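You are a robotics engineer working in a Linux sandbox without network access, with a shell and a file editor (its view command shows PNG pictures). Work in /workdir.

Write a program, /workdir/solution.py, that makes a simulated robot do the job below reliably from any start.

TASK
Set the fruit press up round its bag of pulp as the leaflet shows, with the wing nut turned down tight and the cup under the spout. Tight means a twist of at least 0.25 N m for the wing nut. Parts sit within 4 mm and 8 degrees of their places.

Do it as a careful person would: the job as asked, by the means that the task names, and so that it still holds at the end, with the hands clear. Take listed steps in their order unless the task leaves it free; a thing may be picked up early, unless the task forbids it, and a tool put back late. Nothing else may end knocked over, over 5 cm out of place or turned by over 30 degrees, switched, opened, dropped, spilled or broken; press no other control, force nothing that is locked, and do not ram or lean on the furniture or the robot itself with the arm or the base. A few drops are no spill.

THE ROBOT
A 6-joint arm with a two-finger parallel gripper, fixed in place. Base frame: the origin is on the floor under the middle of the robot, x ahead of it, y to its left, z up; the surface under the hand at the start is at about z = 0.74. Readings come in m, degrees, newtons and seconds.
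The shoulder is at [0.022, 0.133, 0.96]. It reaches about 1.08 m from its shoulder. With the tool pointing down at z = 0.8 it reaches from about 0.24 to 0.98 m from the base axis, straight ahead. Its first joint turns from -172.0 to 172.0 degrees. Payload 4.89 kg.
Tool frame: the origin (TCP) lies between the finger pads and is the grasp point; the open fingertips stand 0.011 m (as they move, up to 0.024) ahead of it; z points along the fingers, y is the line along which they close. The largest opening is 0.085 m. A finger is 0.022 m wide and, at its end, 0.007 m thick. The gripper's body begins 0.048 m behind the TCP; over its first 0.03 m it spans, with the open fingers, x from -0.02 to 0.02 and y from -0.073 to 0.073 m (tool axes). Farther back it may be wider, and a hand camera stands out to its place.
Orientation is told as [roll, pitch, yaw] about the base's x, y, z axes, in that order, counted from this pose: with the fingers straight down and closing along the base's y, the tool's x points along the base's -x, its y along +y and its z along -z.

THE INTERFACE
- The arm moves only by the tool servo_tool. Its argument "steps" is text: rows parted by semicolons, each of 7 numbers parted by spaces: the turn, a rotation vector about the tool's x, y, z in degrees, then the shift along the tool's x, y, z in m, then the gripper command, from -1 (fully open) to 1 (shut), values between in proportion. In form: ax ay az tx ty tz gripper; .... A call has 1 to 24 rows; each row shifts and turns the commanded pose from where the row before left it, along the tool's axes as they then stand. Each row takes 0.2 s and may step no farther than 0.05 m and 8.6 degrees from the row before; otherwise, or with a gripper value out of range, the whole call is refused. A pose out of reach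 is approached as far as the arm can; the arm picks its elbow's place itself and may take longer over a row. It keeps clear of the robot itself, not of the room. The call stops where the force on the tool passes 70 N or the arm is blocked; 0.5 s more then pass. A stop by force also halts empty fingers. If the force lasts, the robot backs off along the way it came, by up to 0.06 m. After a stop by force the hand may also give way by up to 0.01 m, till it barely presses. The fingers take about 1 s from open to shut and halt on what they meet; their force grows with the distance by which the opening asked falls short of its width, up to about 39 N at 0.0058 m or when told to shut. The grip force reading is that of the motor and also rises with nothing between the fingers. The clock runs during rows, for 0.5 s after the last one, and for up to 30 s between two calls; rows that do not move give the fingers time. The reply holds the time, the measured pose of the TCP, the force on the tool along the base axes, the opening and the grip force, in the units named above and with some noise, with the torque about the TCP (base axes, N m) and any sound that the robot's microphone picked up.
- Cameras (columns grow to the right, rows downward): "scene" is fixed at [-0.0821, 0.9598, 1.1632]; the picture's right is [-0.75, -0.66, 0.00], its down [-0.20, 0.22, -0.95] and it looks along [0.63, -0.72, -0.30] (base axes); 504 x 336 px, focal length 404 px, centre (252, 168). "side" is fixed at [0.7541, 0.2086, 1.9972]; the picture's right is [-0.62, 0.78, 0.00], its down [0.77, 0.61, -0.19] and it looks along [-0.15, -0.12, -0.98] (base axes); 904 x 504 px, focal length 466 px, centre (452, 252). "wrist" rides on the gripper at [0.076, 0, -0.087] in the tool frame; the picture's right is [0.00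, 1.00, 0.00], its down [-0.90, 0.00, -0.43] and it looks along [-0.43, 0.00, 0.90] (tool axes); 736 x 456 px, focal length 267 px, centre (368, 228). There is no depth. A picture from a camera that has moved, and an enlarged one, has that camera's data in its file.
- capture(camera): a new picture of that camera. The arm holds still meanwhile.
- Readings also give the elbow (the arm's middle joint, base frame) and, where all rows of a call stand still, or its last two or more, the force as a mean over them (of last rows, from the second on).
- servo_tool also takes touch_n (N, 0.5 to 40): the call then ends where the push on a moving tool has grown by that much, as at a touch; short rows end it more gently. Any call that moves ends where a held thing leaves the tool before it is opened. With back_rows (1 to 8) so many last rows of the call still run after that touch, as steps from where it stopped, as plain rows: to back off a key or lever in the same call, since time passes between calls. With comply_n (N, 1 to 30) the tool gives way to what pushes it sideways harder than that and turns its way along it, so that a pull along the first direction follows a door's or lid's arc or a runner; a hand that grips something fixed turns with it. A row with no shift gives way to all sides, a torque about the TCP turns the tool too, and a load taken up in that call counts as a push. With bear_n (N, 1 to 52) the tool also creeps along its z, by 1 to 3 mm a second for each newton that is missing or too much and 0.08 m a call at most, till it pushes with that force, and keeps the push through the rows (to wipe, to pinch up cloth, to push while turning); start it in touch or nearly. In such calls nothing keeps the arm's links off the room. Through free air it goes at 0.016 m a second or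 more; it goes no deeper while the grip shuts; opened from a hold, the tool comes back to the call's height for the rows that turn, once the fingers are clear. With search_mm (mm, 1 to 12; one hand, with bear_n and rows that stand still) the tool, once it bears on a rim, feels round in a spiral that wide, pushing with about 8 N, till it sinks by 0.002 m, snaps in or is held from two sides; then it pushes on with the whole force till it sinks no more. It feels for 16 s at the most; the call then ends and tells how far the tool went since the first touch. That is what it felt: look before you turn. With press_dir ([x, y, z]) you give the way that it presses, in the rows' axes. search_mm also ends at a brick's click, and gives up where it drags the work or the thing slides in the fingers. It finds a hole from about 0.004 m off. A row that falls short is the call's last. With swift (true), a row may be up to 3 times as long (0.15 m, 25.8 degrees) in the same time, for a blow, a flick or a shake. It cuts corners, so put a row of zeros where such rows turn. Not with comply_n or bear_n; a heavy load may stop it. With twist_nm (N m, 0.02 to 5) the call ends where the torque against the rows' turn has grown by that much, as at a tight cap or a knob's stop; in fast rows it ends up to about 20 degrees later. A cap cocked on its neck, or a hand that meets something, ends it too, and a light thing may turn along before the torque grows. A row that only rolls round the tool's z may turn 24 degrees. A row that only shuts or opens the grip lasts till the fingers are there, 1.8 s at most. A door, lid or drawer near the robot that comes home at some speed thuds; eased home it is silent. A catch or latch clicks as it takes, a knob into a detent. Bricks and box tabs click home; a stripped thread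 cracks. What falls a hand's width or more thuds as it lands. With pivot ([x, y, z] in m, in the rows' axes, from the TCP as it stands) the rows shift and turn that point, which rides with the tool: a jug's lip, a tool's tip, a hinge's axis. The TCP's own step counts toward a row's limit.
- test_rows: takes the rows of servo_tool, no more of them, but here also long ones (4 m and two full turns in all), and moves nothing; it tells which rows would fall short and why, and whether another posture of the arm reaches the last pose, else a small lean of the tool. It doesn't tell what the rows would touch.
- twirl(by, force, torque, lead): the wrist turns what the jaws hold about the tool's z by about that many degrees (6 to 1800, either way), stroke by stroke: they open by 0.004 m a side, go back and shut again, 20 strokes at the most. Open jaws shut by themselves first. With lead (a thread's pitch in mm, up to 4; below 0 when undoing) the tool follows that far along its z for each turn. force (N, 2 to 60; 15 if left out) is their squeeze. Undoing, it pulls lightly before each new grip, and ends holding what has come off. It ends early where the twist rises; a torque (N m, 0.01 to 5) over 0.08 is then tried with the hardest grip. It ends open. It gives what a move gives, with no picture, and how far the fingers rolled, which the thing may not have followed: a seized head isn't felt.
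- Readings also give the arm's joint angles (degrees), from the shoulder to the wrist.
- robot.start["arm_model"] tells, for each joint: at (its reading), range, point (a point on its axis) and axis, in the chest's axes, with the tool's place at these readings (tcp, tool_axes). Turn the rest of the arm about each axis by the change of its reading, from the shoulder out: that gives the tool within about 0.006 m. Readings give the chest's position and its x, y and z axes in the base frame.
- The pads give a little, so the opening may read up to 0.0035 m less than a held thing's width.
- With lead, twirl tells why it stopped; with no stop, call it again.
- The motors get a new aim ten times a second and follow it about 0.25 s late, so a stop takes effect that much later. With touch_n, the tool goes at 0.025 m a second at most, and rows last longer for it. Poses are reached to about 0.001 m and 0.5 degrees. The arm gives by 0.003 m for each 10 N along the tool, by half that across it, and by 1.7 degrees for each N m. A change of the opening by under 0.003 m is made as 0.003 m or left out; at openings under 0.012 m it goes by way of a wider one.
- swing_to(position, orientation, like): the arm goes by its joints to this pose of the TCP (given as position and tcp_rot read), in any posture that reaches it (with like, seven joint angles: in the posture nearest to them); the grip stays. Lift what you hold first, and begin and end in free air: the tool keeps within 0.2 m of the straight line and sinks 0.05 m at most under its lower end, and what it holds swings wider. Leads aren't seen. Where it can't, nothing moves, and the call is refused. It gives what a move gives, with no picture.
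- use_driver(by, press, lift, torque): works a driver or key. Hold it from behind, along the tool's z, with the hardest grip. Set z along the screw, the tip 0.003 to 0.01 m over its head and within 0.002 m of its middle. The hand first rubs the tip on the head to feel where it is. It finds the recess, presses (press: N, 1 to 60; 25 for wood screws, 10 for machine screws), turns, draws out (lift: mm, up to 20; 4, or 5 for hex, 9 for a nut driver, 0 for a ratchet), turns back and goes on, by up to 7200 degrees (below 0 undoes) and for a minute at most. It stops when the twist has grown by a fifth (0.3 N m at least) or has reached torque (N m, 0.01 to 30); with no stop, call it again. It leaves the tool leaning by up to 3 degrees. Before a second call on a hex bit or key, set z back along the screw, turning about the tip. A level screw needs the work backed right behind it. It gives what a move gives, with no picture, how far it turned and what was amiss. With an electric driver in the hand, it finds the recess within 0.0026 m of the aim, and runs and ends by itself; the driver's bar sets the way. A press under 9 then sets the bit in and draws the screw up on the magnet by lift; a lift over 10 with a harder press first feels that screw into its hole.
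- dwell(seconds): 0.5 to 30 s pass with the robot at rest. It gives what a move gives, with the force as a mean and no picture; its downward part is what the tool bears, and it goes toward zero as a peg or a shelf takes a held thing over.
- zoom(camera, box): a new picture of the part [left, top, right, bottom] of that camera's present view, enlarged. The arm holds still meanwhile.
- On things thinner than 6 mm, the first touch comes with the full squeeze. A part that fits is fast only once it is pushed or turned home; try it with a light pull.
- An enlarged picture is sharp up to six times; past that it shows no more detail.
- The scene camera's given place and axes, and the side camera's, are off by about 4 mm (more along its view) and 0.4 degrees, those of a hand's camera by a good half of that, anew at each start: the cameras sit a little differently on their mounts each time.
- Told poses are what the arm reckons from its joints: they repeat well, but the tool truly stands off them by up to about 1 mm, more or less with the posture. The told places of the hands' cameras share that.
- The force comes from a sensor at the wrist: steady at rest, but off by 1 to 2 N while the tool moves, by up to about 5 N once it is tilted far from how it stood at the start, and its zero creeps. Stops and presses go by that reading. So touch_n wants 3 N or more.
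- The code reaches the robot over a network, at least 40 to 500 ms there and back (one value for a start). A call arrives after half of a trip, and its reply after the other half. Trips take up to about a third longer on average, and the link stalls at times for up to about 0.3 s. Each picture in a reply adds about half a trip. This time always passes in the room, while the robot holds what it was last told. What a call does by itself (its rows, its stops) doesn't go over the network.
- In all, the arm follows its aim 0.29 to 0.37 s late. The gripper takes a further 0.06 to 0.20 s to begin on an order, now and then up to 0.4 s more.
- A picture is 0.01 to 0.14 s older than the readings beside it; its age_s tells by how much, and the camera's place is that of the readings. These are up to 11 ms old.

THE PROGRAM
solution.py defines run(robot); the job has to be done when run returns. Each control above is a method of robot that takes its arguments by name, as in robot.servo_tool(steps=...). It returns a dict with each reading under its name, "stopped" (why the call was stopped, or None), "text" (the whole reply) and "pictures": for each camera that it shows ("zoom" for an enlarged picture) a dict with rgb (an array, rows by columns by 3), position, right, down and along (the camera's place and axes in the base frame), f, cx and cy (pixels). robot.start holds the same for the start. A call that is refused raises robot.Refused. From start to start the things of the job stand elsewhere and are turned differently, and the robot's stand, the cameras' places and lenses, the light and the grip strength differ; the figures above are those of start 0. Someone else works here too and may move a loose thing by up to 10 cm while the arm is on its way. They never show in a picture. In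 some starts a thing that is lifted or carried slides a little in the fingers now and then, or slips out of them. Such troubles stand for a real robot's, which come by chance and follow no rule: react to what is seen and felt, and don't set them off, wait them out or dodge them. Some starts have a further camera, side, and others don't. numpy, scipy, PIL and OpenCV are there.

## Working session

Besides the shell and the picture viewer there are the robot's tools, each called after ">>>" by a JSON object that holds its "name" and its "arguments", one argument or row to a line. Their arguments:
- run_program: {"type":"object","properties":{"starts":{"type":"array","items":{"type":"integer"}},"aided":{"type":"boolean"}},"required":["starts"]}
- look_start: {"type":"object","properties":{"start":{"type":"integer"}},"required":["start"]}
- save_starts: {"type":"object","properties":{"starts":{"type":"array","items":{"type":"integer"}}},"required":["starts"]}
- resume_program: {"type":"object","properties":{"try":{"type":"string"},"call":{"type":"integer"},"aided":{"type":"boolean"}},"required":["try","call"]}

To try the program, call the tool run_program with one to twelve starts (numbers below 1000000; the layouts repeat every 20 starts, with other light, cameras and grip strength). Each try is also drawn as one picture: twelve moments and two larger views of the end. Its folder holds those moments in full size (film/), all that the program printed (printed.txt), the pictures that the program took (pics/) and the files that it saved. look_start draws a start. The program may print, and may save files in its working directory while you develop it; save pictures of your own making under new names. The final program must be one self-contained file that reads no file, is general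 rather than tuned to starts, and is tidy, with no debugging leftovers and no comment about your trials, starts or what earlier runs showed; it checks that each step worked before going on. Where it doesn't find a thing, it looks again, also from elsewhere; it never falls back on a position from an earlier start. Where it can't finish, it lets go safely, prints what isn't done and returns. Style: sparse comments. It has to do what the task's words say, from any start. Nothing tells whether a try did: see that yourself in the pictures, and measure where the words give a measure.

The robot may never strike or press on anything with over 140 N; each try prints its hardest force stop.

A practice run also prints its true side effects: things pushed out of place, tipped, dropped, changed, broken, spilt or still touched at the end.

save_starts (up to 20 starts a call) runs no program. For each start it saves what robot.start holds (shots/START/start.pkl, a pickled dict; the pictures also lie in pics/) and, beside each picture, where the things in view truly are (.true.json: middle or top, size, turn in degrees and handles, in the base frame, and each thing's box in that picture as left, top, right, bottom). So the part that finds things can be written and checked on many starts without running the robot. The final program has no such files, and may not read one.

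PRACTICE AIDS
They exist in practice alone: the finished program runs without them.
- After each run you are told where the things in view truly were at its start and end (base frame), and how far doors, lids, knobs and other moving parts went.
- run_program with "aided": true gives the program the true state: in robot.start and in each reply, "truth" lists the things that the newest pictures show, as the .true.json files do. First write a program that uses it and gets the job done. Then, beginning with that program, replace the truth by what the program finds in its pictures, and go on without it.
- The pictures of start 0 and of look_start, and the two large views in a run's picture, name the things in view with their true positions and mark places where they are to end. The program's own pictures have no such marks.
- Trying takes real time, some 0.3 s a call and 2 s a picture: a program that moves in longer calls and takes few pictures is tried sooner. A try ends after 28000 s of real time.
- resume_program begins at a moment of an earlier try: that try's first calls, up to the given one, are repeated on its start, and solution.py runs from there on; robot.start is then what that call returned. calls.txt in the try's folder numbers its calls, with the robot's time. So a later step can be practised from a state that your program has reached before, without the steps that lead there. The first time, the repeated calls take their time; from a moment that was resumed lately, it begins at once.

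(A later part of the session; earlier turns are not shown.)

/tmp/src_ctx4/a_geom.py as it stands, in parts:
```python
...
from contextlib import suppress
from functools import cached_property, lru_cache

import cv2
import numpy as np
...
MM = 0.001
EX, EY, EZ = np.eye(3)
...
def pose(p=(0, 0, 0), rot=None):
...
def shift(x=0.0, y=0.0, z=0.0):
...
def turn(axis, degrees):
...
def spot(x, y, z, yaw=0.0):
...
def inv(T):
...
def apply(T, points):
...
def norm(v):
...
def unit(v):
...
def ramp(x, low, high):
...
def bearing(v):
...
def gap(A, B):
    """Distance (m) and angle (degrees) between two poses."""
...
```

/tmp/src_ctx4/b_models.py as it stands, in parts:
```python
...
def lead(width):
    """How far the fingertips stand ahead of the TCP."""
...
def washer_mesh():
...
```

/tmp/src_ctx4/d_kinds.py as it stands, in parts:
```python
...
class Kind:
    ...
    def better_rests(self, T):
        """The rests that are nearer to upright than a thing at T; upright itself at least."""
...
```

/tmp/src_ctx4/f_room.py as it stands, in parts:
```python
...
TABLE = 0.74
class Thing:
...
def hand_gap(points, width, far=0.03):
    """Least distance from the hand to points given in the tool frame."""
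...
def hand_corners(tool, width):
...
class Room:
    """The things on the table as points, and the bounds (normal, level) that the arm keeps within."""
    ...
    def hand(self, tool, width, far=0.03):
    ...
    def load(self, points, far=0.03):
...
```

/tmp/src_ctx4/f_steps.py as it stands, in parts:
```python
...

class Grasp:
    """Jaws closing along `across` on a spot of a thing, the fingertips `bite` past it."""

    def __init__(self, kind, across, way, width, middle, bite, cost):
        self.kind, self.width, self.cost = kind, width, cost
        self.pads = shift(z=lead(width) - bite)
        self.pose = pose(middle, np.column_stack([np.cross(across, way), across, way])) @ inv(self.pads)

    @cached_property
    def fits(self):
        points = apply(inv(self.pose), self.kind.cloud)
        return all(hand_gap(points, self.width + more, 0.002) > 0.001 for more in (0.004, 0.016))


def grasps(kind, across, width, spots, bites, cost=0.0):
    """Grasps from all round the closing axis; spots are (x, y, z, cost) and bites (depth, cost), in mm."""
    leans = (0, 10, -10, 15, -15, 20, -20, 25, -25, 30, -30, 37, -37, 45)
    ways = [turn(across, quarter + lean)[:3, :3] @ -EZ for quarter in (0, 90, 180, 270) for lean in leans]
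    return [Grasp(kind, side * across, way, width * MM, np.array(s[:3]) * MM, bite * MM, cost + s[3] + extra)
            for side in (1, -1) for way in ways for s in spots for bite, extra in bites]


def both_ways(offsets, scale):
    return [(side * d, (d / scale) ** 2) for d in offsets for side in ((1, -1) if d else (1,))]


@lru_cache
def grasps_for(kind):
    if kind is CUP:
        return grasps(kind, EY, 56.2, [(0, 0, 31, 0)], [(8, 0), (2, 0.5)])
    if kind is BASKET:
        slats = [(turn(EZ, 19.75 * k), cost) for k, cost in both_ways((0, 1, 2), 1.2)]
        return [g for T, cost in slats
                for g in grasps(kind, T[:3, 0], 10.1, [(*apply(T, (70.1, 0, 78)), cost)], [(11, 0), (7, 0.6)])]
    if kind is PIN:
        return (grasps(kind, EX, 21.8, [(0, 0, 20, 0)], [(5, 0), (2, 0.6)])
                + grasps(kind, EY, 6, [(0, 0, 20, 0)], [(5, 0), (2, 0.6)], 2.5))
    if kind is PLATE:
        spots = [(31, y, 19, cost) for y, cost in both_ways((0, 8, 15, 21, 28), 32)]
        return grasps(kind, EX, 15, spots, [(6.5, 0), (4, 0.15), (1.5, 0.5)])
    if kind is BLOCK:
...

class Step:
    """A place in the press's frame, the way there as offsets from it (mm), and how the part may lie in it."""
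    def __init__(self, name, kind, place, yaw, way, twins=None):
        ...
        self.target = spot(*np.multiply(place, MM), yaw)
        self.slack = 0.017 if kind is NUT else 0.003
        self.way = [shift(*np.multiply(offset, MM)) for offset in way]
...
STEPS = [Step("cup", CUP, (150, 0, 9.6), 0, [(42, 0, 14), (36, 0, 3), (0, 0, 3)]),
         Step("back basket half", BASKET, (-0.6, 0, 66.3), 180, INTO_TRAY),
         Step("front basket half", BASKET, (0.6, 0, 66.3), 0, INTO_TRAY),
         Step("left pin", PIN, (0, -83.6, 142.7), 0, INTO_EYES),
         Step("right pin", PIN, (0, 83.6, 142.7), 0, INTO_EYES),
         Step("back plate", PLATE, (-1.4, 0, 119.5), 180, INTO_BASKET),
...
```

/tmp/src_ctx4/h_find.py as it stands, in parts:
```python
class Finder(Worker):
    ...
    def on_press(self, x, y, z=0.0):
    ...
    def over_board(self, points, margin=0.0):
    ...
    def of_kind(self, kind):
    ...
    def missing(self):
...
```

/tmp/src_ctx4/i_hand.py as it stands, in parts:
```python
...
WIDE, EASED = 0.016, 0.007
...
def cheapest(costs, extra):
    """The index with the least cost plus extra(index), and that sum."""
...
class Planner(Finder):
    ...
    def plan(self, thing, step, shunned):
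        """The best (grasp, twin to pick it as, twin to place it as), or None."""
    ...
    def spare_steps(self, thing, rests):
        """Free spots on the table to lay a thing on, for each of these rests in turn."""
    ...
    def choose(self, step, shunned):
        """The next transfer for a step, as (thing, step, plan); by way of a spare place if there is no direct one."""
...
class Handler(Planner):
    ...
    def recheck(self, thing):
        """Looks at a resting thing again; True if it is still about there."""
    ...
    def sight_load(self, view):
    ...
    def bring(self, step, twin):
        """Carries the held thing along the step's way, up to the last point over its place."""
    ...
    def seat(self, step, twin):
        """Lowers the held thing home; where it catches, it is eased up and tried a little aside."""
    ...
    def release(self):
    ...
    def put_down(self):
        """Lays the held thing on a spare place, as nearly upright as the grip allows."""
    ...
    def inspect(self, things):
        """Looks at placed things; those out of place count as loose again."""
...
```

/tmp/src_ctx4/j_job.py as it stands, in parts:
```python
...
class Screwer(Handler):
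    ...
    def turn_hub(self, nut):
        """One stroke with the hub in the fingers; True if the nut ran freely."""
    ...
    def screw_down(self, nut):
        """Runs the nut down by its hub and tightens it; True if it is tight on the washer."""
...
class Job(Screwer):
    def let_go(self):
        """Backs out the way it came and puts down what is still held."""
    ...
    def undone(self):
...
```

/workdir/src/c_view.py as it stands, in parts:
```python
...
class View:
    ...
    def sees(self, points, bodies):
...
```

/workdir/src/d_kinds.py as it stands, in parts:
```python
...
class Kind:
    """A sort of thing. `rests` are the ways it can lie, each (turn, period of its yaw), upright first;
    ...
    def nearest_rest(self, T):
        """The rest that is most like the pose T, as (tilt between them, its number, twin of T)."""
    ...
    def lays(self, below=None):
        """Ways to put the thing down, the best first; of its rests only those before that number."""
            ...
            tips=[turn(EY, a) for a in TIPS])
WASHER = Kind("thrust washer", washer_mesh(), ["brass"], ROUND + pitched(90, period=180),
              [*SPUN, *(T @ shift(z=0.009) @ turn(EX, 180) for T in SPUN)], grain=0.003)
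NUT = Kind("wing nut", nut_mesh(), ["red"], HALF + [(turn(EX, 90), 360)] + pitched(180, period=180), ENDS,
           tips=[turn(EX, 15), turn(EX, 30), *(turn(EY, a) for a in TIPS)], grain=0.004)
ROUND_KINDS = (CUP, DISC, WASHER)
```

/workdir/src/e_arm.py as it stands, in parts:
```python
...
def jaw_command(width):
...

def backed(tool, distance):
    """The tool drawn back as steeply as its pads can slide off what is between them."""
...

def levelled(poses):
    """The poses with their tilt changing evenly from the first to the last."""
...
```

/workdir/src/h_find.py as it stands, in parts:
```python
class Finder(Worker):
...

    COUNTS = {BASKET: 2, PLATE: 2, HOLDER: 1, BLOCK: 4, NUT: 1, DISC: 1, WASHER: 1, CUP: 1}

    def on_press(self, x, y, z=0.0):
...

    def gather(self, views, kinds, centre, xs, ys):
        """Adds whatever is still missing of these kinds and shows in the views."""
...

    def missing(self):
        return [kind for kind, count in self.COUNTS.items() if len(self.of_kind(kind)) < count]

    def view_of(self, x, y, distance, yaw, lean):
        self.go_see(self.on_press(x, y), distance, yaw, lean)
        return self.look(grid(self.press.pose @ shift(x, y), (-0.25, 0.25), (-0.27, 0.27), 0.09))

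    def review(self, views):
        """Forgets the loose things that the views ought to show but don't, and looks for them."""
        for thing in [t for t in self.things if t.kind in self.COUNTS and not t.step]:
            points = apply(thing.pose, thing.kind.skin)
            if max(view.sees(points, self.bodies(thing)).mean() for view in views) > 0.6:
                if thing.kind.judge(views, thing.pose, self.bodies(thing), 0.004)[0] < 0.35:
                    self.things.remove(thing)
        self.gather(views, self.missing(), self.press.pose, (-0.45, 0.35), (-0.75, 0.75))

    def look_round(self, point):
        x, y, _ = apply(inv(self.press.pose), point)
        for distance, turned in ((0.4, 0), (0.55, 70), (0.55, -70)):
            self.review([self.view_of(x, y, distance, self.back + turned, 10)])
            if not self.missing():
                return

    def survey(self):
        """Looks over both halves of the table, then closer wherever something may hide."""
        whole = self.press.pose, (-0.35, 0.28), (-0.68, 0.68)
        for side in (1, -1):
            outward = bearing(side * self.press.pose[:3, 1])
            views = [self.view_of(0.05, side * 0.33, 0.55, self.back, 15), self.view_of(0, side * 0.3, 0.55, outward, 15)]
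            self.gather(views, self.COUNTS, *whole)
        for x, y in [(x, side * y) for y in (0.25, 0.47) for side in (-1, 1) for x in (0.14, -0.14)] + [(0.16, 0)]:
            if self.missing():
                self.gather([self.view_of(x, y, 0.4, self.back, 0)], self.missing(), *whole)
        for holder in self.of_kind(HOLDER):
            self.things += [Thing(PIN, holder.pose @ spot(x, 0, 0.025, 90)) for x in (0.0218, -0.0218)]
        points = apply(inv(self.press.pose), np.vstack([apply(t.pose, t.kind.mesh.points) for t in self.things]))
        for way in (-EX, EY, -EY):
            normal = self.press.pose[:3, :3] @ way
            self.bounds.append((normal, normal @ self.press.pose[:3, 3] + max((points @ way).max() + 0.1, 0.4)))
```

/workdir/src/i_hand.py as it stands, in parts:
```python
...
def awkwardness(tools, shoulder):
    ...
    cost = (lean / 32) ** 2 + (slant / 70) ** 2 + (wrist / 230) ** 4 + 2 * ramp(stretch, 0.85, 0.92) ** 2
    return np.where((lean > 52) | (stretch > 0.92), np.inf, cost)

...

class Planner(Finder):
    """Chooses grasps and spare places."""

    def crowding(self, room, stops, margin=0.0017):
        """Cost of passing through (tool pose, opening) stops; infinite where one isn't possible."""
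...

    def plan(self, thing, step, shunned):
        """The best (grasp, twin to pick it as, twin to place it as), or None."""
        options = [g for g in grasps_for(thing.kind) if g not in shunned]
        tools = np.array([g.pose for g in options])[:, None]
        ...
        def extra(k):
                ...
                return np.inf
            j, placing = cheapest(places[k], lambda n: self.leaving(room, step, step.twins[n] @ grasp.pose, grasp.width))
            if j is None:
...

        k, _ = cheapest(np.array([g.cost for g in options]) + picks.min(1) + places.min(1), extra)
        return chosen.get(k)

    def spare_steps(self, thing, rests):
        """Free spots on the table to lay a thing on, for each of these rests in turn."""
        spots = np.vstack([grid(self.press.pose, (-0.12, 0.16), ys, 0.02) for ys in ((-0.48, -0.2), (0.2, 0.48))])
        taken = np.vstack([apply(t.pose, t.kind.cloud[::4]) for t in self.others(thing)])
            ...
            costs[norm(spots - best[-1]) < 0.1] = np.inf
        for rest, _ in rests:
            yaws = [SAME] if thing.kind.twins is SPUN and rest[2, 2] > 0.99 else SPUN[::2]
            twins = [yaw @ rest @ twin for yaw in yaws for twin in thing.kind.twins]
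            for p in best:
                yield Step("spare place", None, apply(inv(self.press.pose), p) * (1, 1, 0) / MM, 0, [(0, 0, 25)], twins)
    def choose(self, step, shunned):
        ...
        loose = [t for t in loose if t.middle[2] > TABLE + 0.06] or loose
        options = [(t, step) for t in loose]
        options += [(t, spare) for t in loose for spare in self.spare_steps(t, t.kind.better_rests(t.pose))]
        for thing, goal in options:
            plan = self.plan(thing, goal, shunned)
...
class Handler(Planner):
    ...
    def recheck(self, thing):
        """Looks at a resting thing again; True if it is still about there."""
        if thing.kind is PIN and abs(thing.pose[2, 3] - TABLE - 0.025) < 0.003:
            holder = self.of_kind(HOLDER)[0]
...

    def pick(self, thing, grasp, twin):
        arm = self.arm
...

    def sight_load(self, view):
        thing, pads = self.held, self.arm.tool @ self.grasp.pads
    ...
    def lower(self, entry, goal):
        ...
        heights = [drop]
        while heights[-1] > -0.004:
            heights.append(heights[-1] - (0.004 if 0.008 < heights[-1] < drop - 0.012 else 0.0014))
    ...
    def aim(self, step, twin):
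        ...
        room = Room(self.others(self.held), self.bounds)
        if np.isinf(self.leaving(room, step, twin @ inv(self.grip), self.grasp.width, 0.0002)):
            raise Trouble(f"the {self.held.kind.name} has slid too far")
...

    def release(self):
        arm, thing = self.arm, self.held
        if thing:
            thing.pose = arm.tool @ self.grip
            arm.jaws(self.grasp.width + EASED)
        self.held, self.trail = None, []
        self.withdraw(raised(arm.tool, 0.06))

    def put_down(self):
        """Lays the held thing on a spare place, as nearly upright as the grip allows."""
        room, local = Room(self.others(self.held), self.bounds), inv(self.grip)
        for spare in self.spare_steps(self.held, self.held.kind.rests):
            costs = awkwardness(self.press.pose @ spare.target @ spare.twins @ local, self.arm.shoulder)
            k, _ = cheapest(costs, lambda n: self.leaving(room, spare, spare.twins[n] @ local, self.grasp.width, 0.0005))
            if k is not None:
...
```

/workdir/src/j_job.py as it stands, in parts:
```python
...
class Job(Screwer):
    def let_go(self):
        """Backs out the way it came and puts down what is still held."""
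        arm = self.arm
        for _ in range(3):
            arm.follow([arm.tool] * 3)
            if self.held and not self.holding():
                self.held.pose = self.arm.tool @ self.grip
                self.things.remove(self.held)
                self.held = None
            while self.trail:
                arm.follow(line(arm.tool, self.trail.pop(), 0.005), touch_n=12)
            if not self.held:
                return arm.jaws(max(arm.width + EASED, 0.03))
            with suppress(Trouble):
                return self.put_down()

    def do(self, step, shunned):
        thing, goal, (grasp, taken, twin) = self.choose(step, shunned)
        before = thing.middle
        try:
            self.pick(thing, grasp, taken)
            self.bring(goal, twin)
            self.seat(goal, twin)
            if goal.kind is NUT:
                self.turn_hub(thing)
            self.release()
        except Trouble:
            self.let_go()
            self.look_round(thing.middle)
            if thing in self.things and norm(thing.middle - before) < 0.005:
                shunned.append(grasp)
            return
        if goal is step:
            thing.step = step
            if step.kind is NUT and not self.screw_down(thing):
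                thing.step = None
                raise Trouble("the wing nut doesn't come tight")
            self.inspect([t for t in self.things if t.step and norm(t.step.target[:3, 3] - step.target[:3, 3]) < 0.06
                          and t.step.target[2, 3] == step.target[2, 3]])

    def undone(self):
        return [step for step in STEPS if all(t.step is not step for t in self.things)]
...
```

```bash
cd /workdir; cat > tools/ed.py <<'E'
def sub(f,a,b,n=1):
    s=open(f).read(); assert a in s,(f,a); open(f,'w').write(s.replace(a,b) if n==0 else s.replace(a,b,n))
def between(f,a,b,new):
    s=open(f).read(); i=s.index(a); j=s.index(b,i) if b else len(s); open(f,'w').write(s[:i]+new+s[j:])
E
python3 - <<'E'
exec(open('tools/ed.py').read())
between('src/e_arm.py','def backed(','def levelled(','')
between('src/d_kinds.py','WASHER = Kind','NUT = Kind','WASHER = Kind("thrust washer", washer_mesh(), ["brass"], ROUND + pitched(90), SPUN, grain=0.003)\n')
sub('src/d_kinds.py','ROUND_KINDS = (CUP, DISC, WASHER)\n','')
# ---- grasps
f='src/f_steps.py'
between(f,'class Grasp:','class Step:','''class Grasp:
    """Jaws closing along `across` on a spot of a thing, the fingertips `bite` past it.
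    A cost of ROUGH or more marks a grasp that only serves to set a fallen part upright."""

    def __init__(self, kind, across, way, width, middle, bite, cost):
        self.kind, self.width, self.cost = kind, width, cost
        self.pads = shift(z=lead(width) - bite)
        self.pose = pose(middle, np.column_stack([np.cross(across, way), across, way])) @ inv(self.pads)

    @cached_property
    def fits(self):
        points = apply(inv(self.pose), self.kind.cloud)
        padded = (np.abs(points[:, 0]) < 0.01) & (np.abs(points[:, 2] - lead(self.width) + 0.019) < 0.018)
        return (padded.sum() > 5 and np.ptp(points[padded, 1]) > self.width - 0.004
                and all(hand_gap(points, self.width + more, 0.002) > 0.001 for more in (0.004, 0.016)))


def grasps(kind, across, width, spots, bites, cost=0.0):
    """Grasps from all round the closing axis; spots are (x, y, z, cost) and bites (depth, cost), in mm."""
    leans = (0, 10, -10, 15, -15, 20, -20, 25, -25, 30, -30, 37, -37, 45)
    ahead = -EZ if abs(across[2]) < 0.1 else EX
    ways = [turn(across, quarter + lean)[:3, :3] @ ahead for quarter in (0, 90, 180, 270) for lean in leans]
    return [Grasp(kind, side * across, way, width * MM, np.array(s[:3]) * MM, bite * MM, cost + s[3] + extra)
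            for side in (1, -1) for way in ways for s in spots for bite, extra in bites]


def both_ways(offsets, scale):
    return [(side * d, (d / scale) ** 2) for d in offsets for side in ((1, -1) if d else (1,))]


def slat_grasps(number, height, width, cost):
    T = turn(EZ, 19.75 * number)
    return grasps(BASKET, T[:3, 0], width, [(*apply(T, (65.1 + width / 2, 0, height)), cost)], [(11, 0), (7, 0.6)])


@lru_cache
def grasps_for(kind):
    if kind is CUP:
        return grasps(kind, EY, 56.2, [(0, 0, 31, 0), (0, 0, 22, 1)], [(8, 0), (2, 0.5)])
    if kind is BASKET:
        spots = [(k, 78, 10.1, cost) for k, cost in both_ways((0, 1, 2), 1.2)]
        spots += [(k, z, 10.1, ROUGH) for k in (2, -2, 3, -3) for z in (10, 78)]
        spots += [(k, z, width, ROUGH) for k in (4, -4) for z, width in ((10, 10.1), (44, 7.8))]
        return [g for spot in spots for g in slat_grasps(*spot)]
    if kind is PIN:
        corners = [(0, y, z, 1 + cost) for y, cost in both_ways((3.2, 4, 5.1, 6.3, 7.3), 4) for z in (11, 15)]
        return (grasps(kind, EX, 21.8, [(0, 0, 20, 0)], [(5, 0), (2, 0.6)]) + grasps(kind, EX, 21.8, corners, [(0, 0)])
                + grasps(kind, EY, 6, [(0, 0, 20, 0)], [(5, 0), (2, 0.6)], 2.5))
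    if kind is PLATE:
        spots = [(31, y, 19, cost) for y, cost in both_ways((0, 8, 15, 21, 28), 32)]
        rims = [(30.6, y, 5, cost) for y, cost in both_ways((0, 14, 20), 20)]
        return (grasps(kind, EX, 15, spots, [(6.5, 0), (4, 0.15), (1.5, 0.5)])
                + grasps(kind, EX, 61.2, rims, [(12, 0), (6, 0.3)], ROUGH)
                + grasps(kind, EZ, 10, [(50, 0, 5, 0)], [(6, 0)], ROUGH))
    if kind is BLOCK:
        spots = [(x, 0, 10, cost) for x, cost in both_ways((0, 10, 17, 23, 30, 37), 32)]
        return grasps(kind, EY, 20, spots, [(6, 0), (3, 0.1), (0, 0.5), (-3, 1.2)])
    aside = both_ways((0, 6), 15)
    if kind is DISC:
        return (grasps(kind, EY, 34, [(x, 0, 12, cost) for x, cost in aside], [(4, 0), (2, 0.3), (0, 0.8)])
                + grasps(kind, EY, 66, [(0, 0, 3, 0)], [(9, 0), (6, 0.3), (2, 0.8)], ROUGH))
    if kind is WASHER:
        return grasps(kind, EY, 38, [(x, 0, 4.5, cost) for x, cost in aside], [(3, 0), (1.5, 0.3), (0, 0.8), (-3, 1.5)])
    hub = grasps(kind, EY, 32, [(0, 0, 13, 0)], [(8, 0), (4, 0.3)])
    wings = [g for a in (0, 45, -45, 90) for g in
             grasps(kind, turn(EX, a)[:3, 1], 11.8, [(31, 0, 16, 0), (-31, 0, 16, 0)], [(7, 0)], ROUGH + 1)]
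    for grasp in hub:
        grasp.cost += ROUGH * (grasp.pose[2, 2] > -0.95)
    return hub + wings


''')
sub(f,'class Grasp:','ROUGH = 6.0\n\n\nclass Grasp:')
sub(f,'self.slack = 0.017 if kind is NUT else 0.003','self.slack = {NUT: 0.018, CUP: 0.003, BASKET: 0.003}.get(kind, 0.006)')
# ---- finder
f='src/h_find.py'
sub(f,'COUNTS = {BASKET: 2, PLATE: 2, HOLDER: 1, BLOCK: 4, NUT: 1, DISC: 1, WASHER: 1, CUP: 1}\n',
'''COUNTS = {BASKET: 2, PLATE: 2, HOLDER: 1, BLOCK: 4, NUT: 1, DISC: 1, WASHER: 1, CUP: 1, PIN: 2}
    standing = 2
''')
between(f,'    def gather(self',None,'''    def missing(self):
        return [kind for kind, count in self.COUNTS.items() if len(self.of_kind(kind)) < count]

    def holes(self):
        return [holder.pose @ spot(x, 0, 0.025, 90) for holder in self.of_kind(HOLDER) for x in (0.0218, -0.0218)]

    def in_holder(self, thing):
        return thing.kind is PIN and any(norm((hole - thing.pose)[:3, 3]) < 0.004 for hole in self.holes())

    def add(self, kind, T, views):
        self.things.append(Thing(kind, T))
        if kind is HOLDER:
            holes = sorted(self.holes(), key=lambda hole: -PIN.weigh(views, hole, self.bodies(), 0.002)[0])
            self.things += [Thing(PIN, hole) for hole in holes[:self.standing]]

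    def forget(self, thing):
        pins = [t for t in self.things if thing.kind is HOLDER and self.in_holder(t)]
        self.standing = len(pins) if thing.kind is HOLDER else self.standing
        self.things = self.others(thing, *pins)

    def view_of(self, point, distance, yaw, lean, reach=0.26):
        self.go_see(point, distance, yaw, lean)
        flat = grid(pose(point, self.press.pose[:3, :3]), (-reach, reach), (-reach, reach), reach / 3)
        return self.look(flat)

    def gather(self, views):
        """Adds the upright parts that show in the views and are still missing."""
        for kind in self.missing():
            if kind is not PIN:
                places = grid(self.press.pose, (-0.35, 0.28), (-0.68, 0.68), kind.grain)
                for merit, T in detect(views, kind, places, self.bodies(), self.COUNTS[kind] - len(self.of_kind(kind))):
                    if merit > 0.48 and not self.over_board(apply(T, kind.mesh.middle), 0.005):
                        self.add(kind, T, views)

    def survey(self):
        """Looks over both halves of the table, then closer wherever something may hide."""
        for side in (1, -1):
            outward = bearing(side * self.press.pose[:3, 1])
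            self.gather([self.view_of(self.on_press(0.05, side * 0.33), 0.55, self.back, 15),
                         self.view_of(self.on_press(0, side * 0.3), 0.55, outward, 15)])
        for x, y in [(x, side * y) for y in (0.25, 0.47) for side in (-1, 1) for x in (0.14, -0.14)] + [(0.16, 0)]:
            if self.missing():
                self.gather([self.view_of(self.on_press(x, y), 0.4, self.back, 0)])
        points = apply(inv(self.press.pose), np.vstack([apply(t.pose, t.kind.mesh.points) for t in self.things]))
        for way in (-EX, EY, -EY):
            normal = self.press.pose[:3, :3] @ way
            self.bounds.append((normal, normal @ self.press.pose[:3, 3] + max((points @ way).max() + 0.1, 0.4)))


class Seeker(Finder):
    """Finds parts that have been moved or have fallen."""

    def perches(self, point, reach, step):
        """Spots round a point where a thing may lie: on the table, or on top of what stands there."""
        spots = grid(shift(*point[:2], TABLE), (-reach, reach), (-reach, reach), step)
        spots = spots[apply(inv(self.press.pose), spots)[:, 0] < 0.27]
        cloud = Room(self.others(*self.of_kind(LEAFLET)), []).points
        for p, near in zip(spots, cKDTree(cloud[:, :2]).query_ball_point(spots[:, :2], 0.004)):
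            p[2] = cloud[near, 2].max(initial=TABLE)
        return spots

    def footing(self, kind, T, room):
        """1 if a thing could rest at T; less if it would float, sink in or stand askew on its own."""
        if overlaps(kind, T, [t.pose for t in self.of_kind(kind)]):
            return 0.0
        points = apply(T, kind.cloud)
        height = points[:, 2].min() - TABLE
        propped = max(ramp(height, 0.002, 0.006), ramp(kind.nearest_rest(T)[0], 10, 20))
        return 1 - 0.5 * max(propped * max(0.1, ramp(room.load(points), 0.003, 0.007)), ramp(-height, 0.002, 0.006))

    def locate(self, views, kind, places, guesses):
        """Poses of a thing that may lie any way up or lean on something, as (merit, pose), the best first."""
        others, room = self.bodies(), Room(self.things, [])

        def ranked(fits):
            return sorted(((merit * self.footing(kind, T, room), T) for merit, T in fits), key=merit_of, reverse=True)

        guesses = guesses + [T for view in views for _, T in rummage(view, kind, places, others)]
        rough = ranked(kind.weigh(views, T, others, 0.008, 12) for T in guesses)
        return ranked(kind.judge(views, T, others, 0.006, 12) for _, T in rough[:6])

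    def flattened(self, views, kind, T):
        """The pose fitted anew as lying on the table, if it is near that."""
        tilt, k, T = kind.nearest_rest(T)
        up, middle, rest = T[2, :3], pose(kind.mesh.middle), kind.rests[k][0]
        level = T @ middle @ turn(unit(np.cross(rest[2, :3], up)), tilt) @ inv(middle)
        height = apply(level, kind.mesh.points)[:, 2].min() - TABLE
        flat = tilt < 4 and abs(height) < 0.002
        return kind.weigh(views, raised(level, -height), self.bodies(), 0.002)[1] if flat else T

    def recover(self, kind, views, point):
        """Looks closely at what might be a missing thing in the views; True if one is found."""
        guesses = [self.press.pose @ step.target for step in STEPS if step.kind is kind] + self.holes() * (kind is PIN)
        visited = []
        for merit, T in self.locate(views, kind, self.perches(point, 0.3, kind.grain), guesses):
            middle, size = apply(T, kind.mesh.middle), kind.mesh.radius
            if merit < 0.15 or any(norm(middle - p) < 0.03 for p in visited):
                continue
            visited.append(middle)
            close = [self.view_of(middle, 0.2 + size, self.back + a, 25, 0.03 + size) for a in (0, 120, -120)]
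            merit, T = self.locate(close, kind, self.perches(middle, 0.02 + size / 2, kind.grain / 2), [T])[0]
            if merit > 0.5:
                self.add(kind, self.flattened(close, kind, T), close)
                return True
        return False

    def review(self, views):
        """Forgets the loose things that the views ought to show but don't."""
        for thing in [t for t in self.things if t.kind in self.COUNTS and not t.step and not self.in_holder(t)]:
            points, others = apply(thing.pose, thing.kind.skin), self.bodies(thing)
            showing = [view for view in views if view.sees(points, others).mean() > 0.6]
            if showing:
                merit, T = thing.kind.judge(showing, thing.pose, others, 0.004)
                if merit < 0.45 or gap(T, thing.pose)[0] > 0.004:
                    self.forget(thing)

    def look_round(self, point):
        """Looks about a point from three sides, and on over the table till nothing is missing."""
        beyond = [self.on_press(x, y) for x in (0.08, -0.15) for y in (0, 0.25, -0.25, 0.5, -0.5)]
        for p in [np.r_[point[:2], TABLE], *sorted(beyond, key=lambda p: norm(p - point))]:
            views = [self.view_of(p, 0.45, self.back + turned, 12) for turned in (0, 110, -110)]
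            self.review(views)
            for kind in self.COUNTS:
                while kind in self.missing() and self.recover(kind, views, p):
                    pass
            if not self.missing():
                return
''')
# ---- planner
f='src/i_hand.py'
sub(f,'(lean > 52)','(lean > 72)')
sub(f,'class Planner(Finder):','''def retreat(kind, T, tool, width):
    """Poses by which the open fingers get off a thing at T, steeply or along their length, and up; or none."""
    for way in (unit(tool[2, :3] * (1, 0, 1)), -EZ):
        path = [tool @ pose(d * way) for d in (0.008, 0.016, 0.03, 0.045)]
        path += [raised(path[-1], dz) for dz in (0.03, 0.07)]
        if all(hand_gap(apply(inv(U) @ T, kind.cloud), width + EASED, 0.002) > 0.001 for U in path):
            return path
    return []


class Planner(Seeker):''')
between(f,'    def crowding(','    def plan(','''    def clear(self, room, tool, width, margin):
        return hand_corners(tool, width)[:, 2].min() > TABLE + 0.7 * margin and room.hand(tool, width, 0.002) >= margin

    def crowding(self, room, stops, margin):
        """Cost of passing through (tool pose, opening) stops; infinite where one isn't possible."""
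        least, joints, bent = 0.008, None, 0.0
        if not all(self.clear(room, *stop, margin) for stop in stops):
            return np.inf
        for tool, _ in (stops[0], stops[-1]):
            joints = self.arm.solve(tool, joints)
            if joints is None or room.links(self.arm.links(joints)) < 0.01:
                return np.inf
            bent = max(bent, ramp(abs(joints[5]), 155, 172))
        for tool, width in stops:
            least = room.hand(raised(tool, 0.006), width, least)
        return 2 * ramp(least, 0.008, 0.0015) ** 2 + bent

    def taking(self, room, T, grasp, margin=0.0017):
        """Crowding as a thing at T is gripped."""
        tool, width = T @ grasp.pose, grasp.width
        path = self.clear(room, tool, width, margin) and retreat(grasp.kind, T, tool, width)
        if not path:
            return np.inf
        return self.crowding(room, [(tool, width)] + [(U, width + WIDE) for U in (tool, *path[1::2])], margin)

    def leaving(self, room, step, twin, grasp, grip, margin=0.0017):
        """Crowding as a thing with that pose in the hand is brought to a step's place and let go."""
        target, local, width = self.press.pose @ step.target, twin @ inv(grip), grasp.width
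        tool = target @ local
        path = self.clear(room, tool, width + EASED, margin) and retreat(grasp.kind, target @ twin, tool, width)
        if not path:
            return np.inf
        stops = [(tool, width + EASED), (tool, width), (path[1], width + EASED), (path[3], width + EASED)]
        return self.crowding(room, stops + [(target @ offset @ local, width) for offset in step.way[::-1]], margin)

''')
sub(f,'options = [g for g in grasps_for(thing.kind) if g not in shunned]','options = [g for g in grasps_for(thing.kind) if g not in shunned and (g.cost < ROUGH or not step.kind)]')
between(f,'            j, placing = cheapest(','        k, _ = cheapest(np.array','''            if k not in taken:
                taken[k] = cheapest(picks[k], lambda n: self.taking(room, thing.pose @ sources[n], grasp))
            i, picking = taken[k]
            if i is None:
                return np.inf
            j, placing = cheapest(places[k], lambda n: self.leaving(room, step, step.twins[n], grasp, inv(grasp.pose)))
            if j is not None:
                chosen[k] = (grasp, sources[i], step.twins[j])
            return picking + placing - picks[k].min() - places[k].min()

''')
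sub(f,'''            if k not in taken:
                taken[k] = cheapest(picks[k], lambda n: self.taking(room, thing.pose @ sources[n], grasp))
            i, picking = taken[k]
''','''            i, picking = cheapest(picks[k], lambda n: self.taking(room, thing.pose @ sources[n], grasp))
''')
sub(f,'def spare_steps(self, thing, rests):\n        """Free spots on the table to lay a thing on, for each of these rests in turn."""','def spare_steps(self, thing, lays):\n        """Free spots on the table to put a thing down on, in each of these ways in turn."""')
sub(f,'grid(self.press.pose, (-0.12, 0.16), ys, 0.02)','grid(self.press.pose, (-0.14, 0.12), ys, 0.02)')
between(f,'        for rest, _ in rests:','            for p in best:','''        for lay in lays:
            twins = [yaw @ lay @ twin for yaw in SPUN[::2] for twin in thing.kind.twins]
''')
sub(f,'''        options = [(t, step) for t in loose]
        options += [(t, spare) for t in loose for spare in self.spare_steps(t, t.kind.better_rests(t.pose))]
        for thing, goal in options:''','''        spares = ((t, spare) for t in loose for spare in self.spare_steps(t, t.kind.lays(t.kind.nearest_rest(t.pose)[1])))
        for thing, goal in chain(((t, step) for t in loose), spares):''')
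sub('src/a_geom.py','from functools import cached_property, lru_cache\n','from functools import cached_property, lru_cache\nfrom itertools import chain\n')
sub(f,'if thing.kind is PIN and abs(thing.pose[2, 3] - TABLE - 0.025) < 0.003:','if self.in_holder(thing):')
between(f,'    def pick(self','    def sight_load(','''    def hover(self, thing, grasp, twin):
        """Where the hand waits before a grasp, and where it grips."""
        goal = thing.pose @ twin @ grasp.pose
        path = retreat(thing.kind, thing.pose @ twin, goal, grasp.width)
        return path[3] if path else raised(goal, 0.045), goal

    def pick(self, thing, grasp, twin):
        arm = self.arm
        arm.command = jaw_command(grasp.width + WIDE)
        self.travel(self.hover(thing, grasp, twin)[0])
        if not self.recheck(thing):
            self.forget(self.of_kind(HOLDER)[0] if self.in_holder(thing) else thing)
            raise Trouble(f"the {thing.kind.name} has moved")
        above, goal = self.hover(thing, grasp, twin)
        self.trail = [above]
        if arm.follow(line(arm.tool, above, 0.01) + line(above, goal, 0.004) + [goal], touch_n=5):
            if gap(arm.tool, goal)[0] > 0.0006:
                self.move([goal, goal])
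        elif gap(arm.tool, goal)[0] > 0.0025:
            raise Trouble(f"the fingers don't get round the {thing.kind.name}")
        arm.jaws(0)
        if not grasp.width - 0.0045 < arm.width < grasp.width + 0.004:
            arm.jaws(grasp.width + WIDE)
            self.forget(thing)
            raise Trouble(f"the {thing.kind.name} isn't in the fingers")
        self.held, self.grasp, self.trail = thing, grasp, []
        self.grip = inv(arm.tool) @ thing.pose @ twin
        self.grip[1, 3] = inv(grasp.pose)[1, 3]
        self.move(line(arm.tool, raised(arm.tool, 0.03), 0.008))

''')
sub(f,'while heights[-1] > -0.004:','while heights[-1] > -0.007:')
sub(f,'self.leaving(room, step, twin @ inv(self.grip), self.grasp.width, 0.0002)','self.leaving(room, step, twin, self.grasp, self.grip, 0.0002)')
between(f,'    def release(self):','    def put_down(','''    def release(self):
        arm, thing, path = self.arm, self.held, []
        if thing:
            thing.pose = arm.tool @ self.grip
            path = retreat(thing.kind, thing.pose, arm.tool, self.grasp.width)
            arm.jaws(self.grasp.width + EASED)
        self.held, self.trail = None, []
        self.withdraw(path[3] if path else raised(arm.tool, 0.045))

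''')
sub(f,'self.spare_steps(self.held, self.held.kind.rests)','self.spare_steps(self.held, self.held.kind.lays())')
sub(f,'self.leaving(room, spare, spare.twins[n] @ local, self.grasp.width, 0.0005)','self.leaving(room, spare, spare.twins[n], self.grasp, self.grip, 0.0005)')
f='src/j_job.py'
between(f,'    def let_go(self):','    def undone(','''    def let_go(self):
        """Backs out the way it came and puts down what is still held."""
        arm = self.arm
        for _ in range(3):
            arm.follow([arm.tool] * 3)
            if self.held and not self.holding():
                self.held.pose = arm.tool @ self.grip
                self.forget(self.held)
                self.held = None
            while self.trail:
                arm.follow(line(arm.tool, self.trail.pop(), 0.005), touch_n=12)
            if not self.held:
                return arm.jaws(max(arm.width + EASED, 0.06))
            with suppress(Trouble):
                return self.put_down()

    def do(self, step, shunned):
        thing, goal, (grasp, taken, twin) = self.choose(step, shunned)
        before = thing.middle
        try:
            self.pick(thing, grasp, taken)
            self.bring(goal, twin)
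            self.seat(goal, twin)
            if goal.kind is NUT:
                self.turn_hub(thing)
            self.release()
        except Trouble:
            self.let_go()
            self.look_round(thing.middle)
            if any(norm(t.middle - before) < 0.005 for t in self.of_kind(thing.kind)):
                shunned.append(grasp)
            return
        if goal is not step:
            self.forget(thing)
            return self.look_round(thing.middle)
        thing.step = step
        if step.kind is NUT and not self.screw_down(thing):
            thing.step = None
            raise Trouble("the wing nut doesn't come tight")
        self.inspect([t for t in self.things if t.step and norm(t.step.target[:3, 3] - step.target[:3, 3]) < 0.06
                      and t.step.target[2, 3] == step.target[2, 3]])

''')
E
python3 tools/build.py tools/x_trace.py; export OMP_NUM_THREADS=1; (python3 tools/runmock.py 17 & python3 tools/runmock.py 13; wait); tools/brief.sh /tmp/mock13/log.txt
```

```text
EXC e {step.name} doesn't get into its place")
Trouble: the back basket half doesn't get into its place

troubles: 0
17 done 1 t577 calls194 pics80 real317 (0.002, 'press', 1)
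EXC e {step.name} doesn't get into its place")
Trouble: the back basket half doesn't get into its place

troubles: 0
13 done 1 t561 calls193 pics79 real321 (0.002, 'press', 1)
survey missing [] lens [-0,0,-0.1][0,0,0] press [448, -442.4, 740] -44.6 leaf 1 
29 cup plan w56.2 at[0, 0, 31] bite8 lean 0/0 0.1s 
51 back basket half plan none back basket half 1.7s plan none back basket half 0.5s plan SPARE w10.1 at[70, 0, 78] bite11 lean 0/0 0.0s 
87 back basket half plan none back basket half 0.5s plan none back basket half 0.5s plan SPARE w10.1 at[70, 0, 78] bite11 lean 0/0 0.0s 
124 back basket half plan none back basket half 0.5s plan none back basket half 0.5s plan SPARE w10.1 at[70, 0, 78] bite11 lean 0/0 0.0s 
161 back basket half plan none back basket half 0.5s plan none back basket half 0.5s plan SPARE w10.1 at[70, 0, 78] bite11 lean 0/0 0.0s 
198 back basket half plan none back basket half 0.5s plan none back basket half 0.5s plan SPARE w10.1 at[70, 0, 78] bite11 lean 0/0 0.0s 
235 back basket half plan none back basket half 0.5s plan none back basket half 0.5s plan SPARE w10.1 at[70, 0, 78] bite11 lean 0/0 0.0s 
272 back basket half plan none back basket half 0.5s plan none back basket half 0.5s plan SPARE w10.1 at[70, 0, 78] bite11 lean 0/0 0.0s 
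309 back basket half plan none back basket half 0.5s plan none back basket half 0.5s plan SPARE w10.1 at[70, 0, 78] bite11 lean 0/0 0.0s
```

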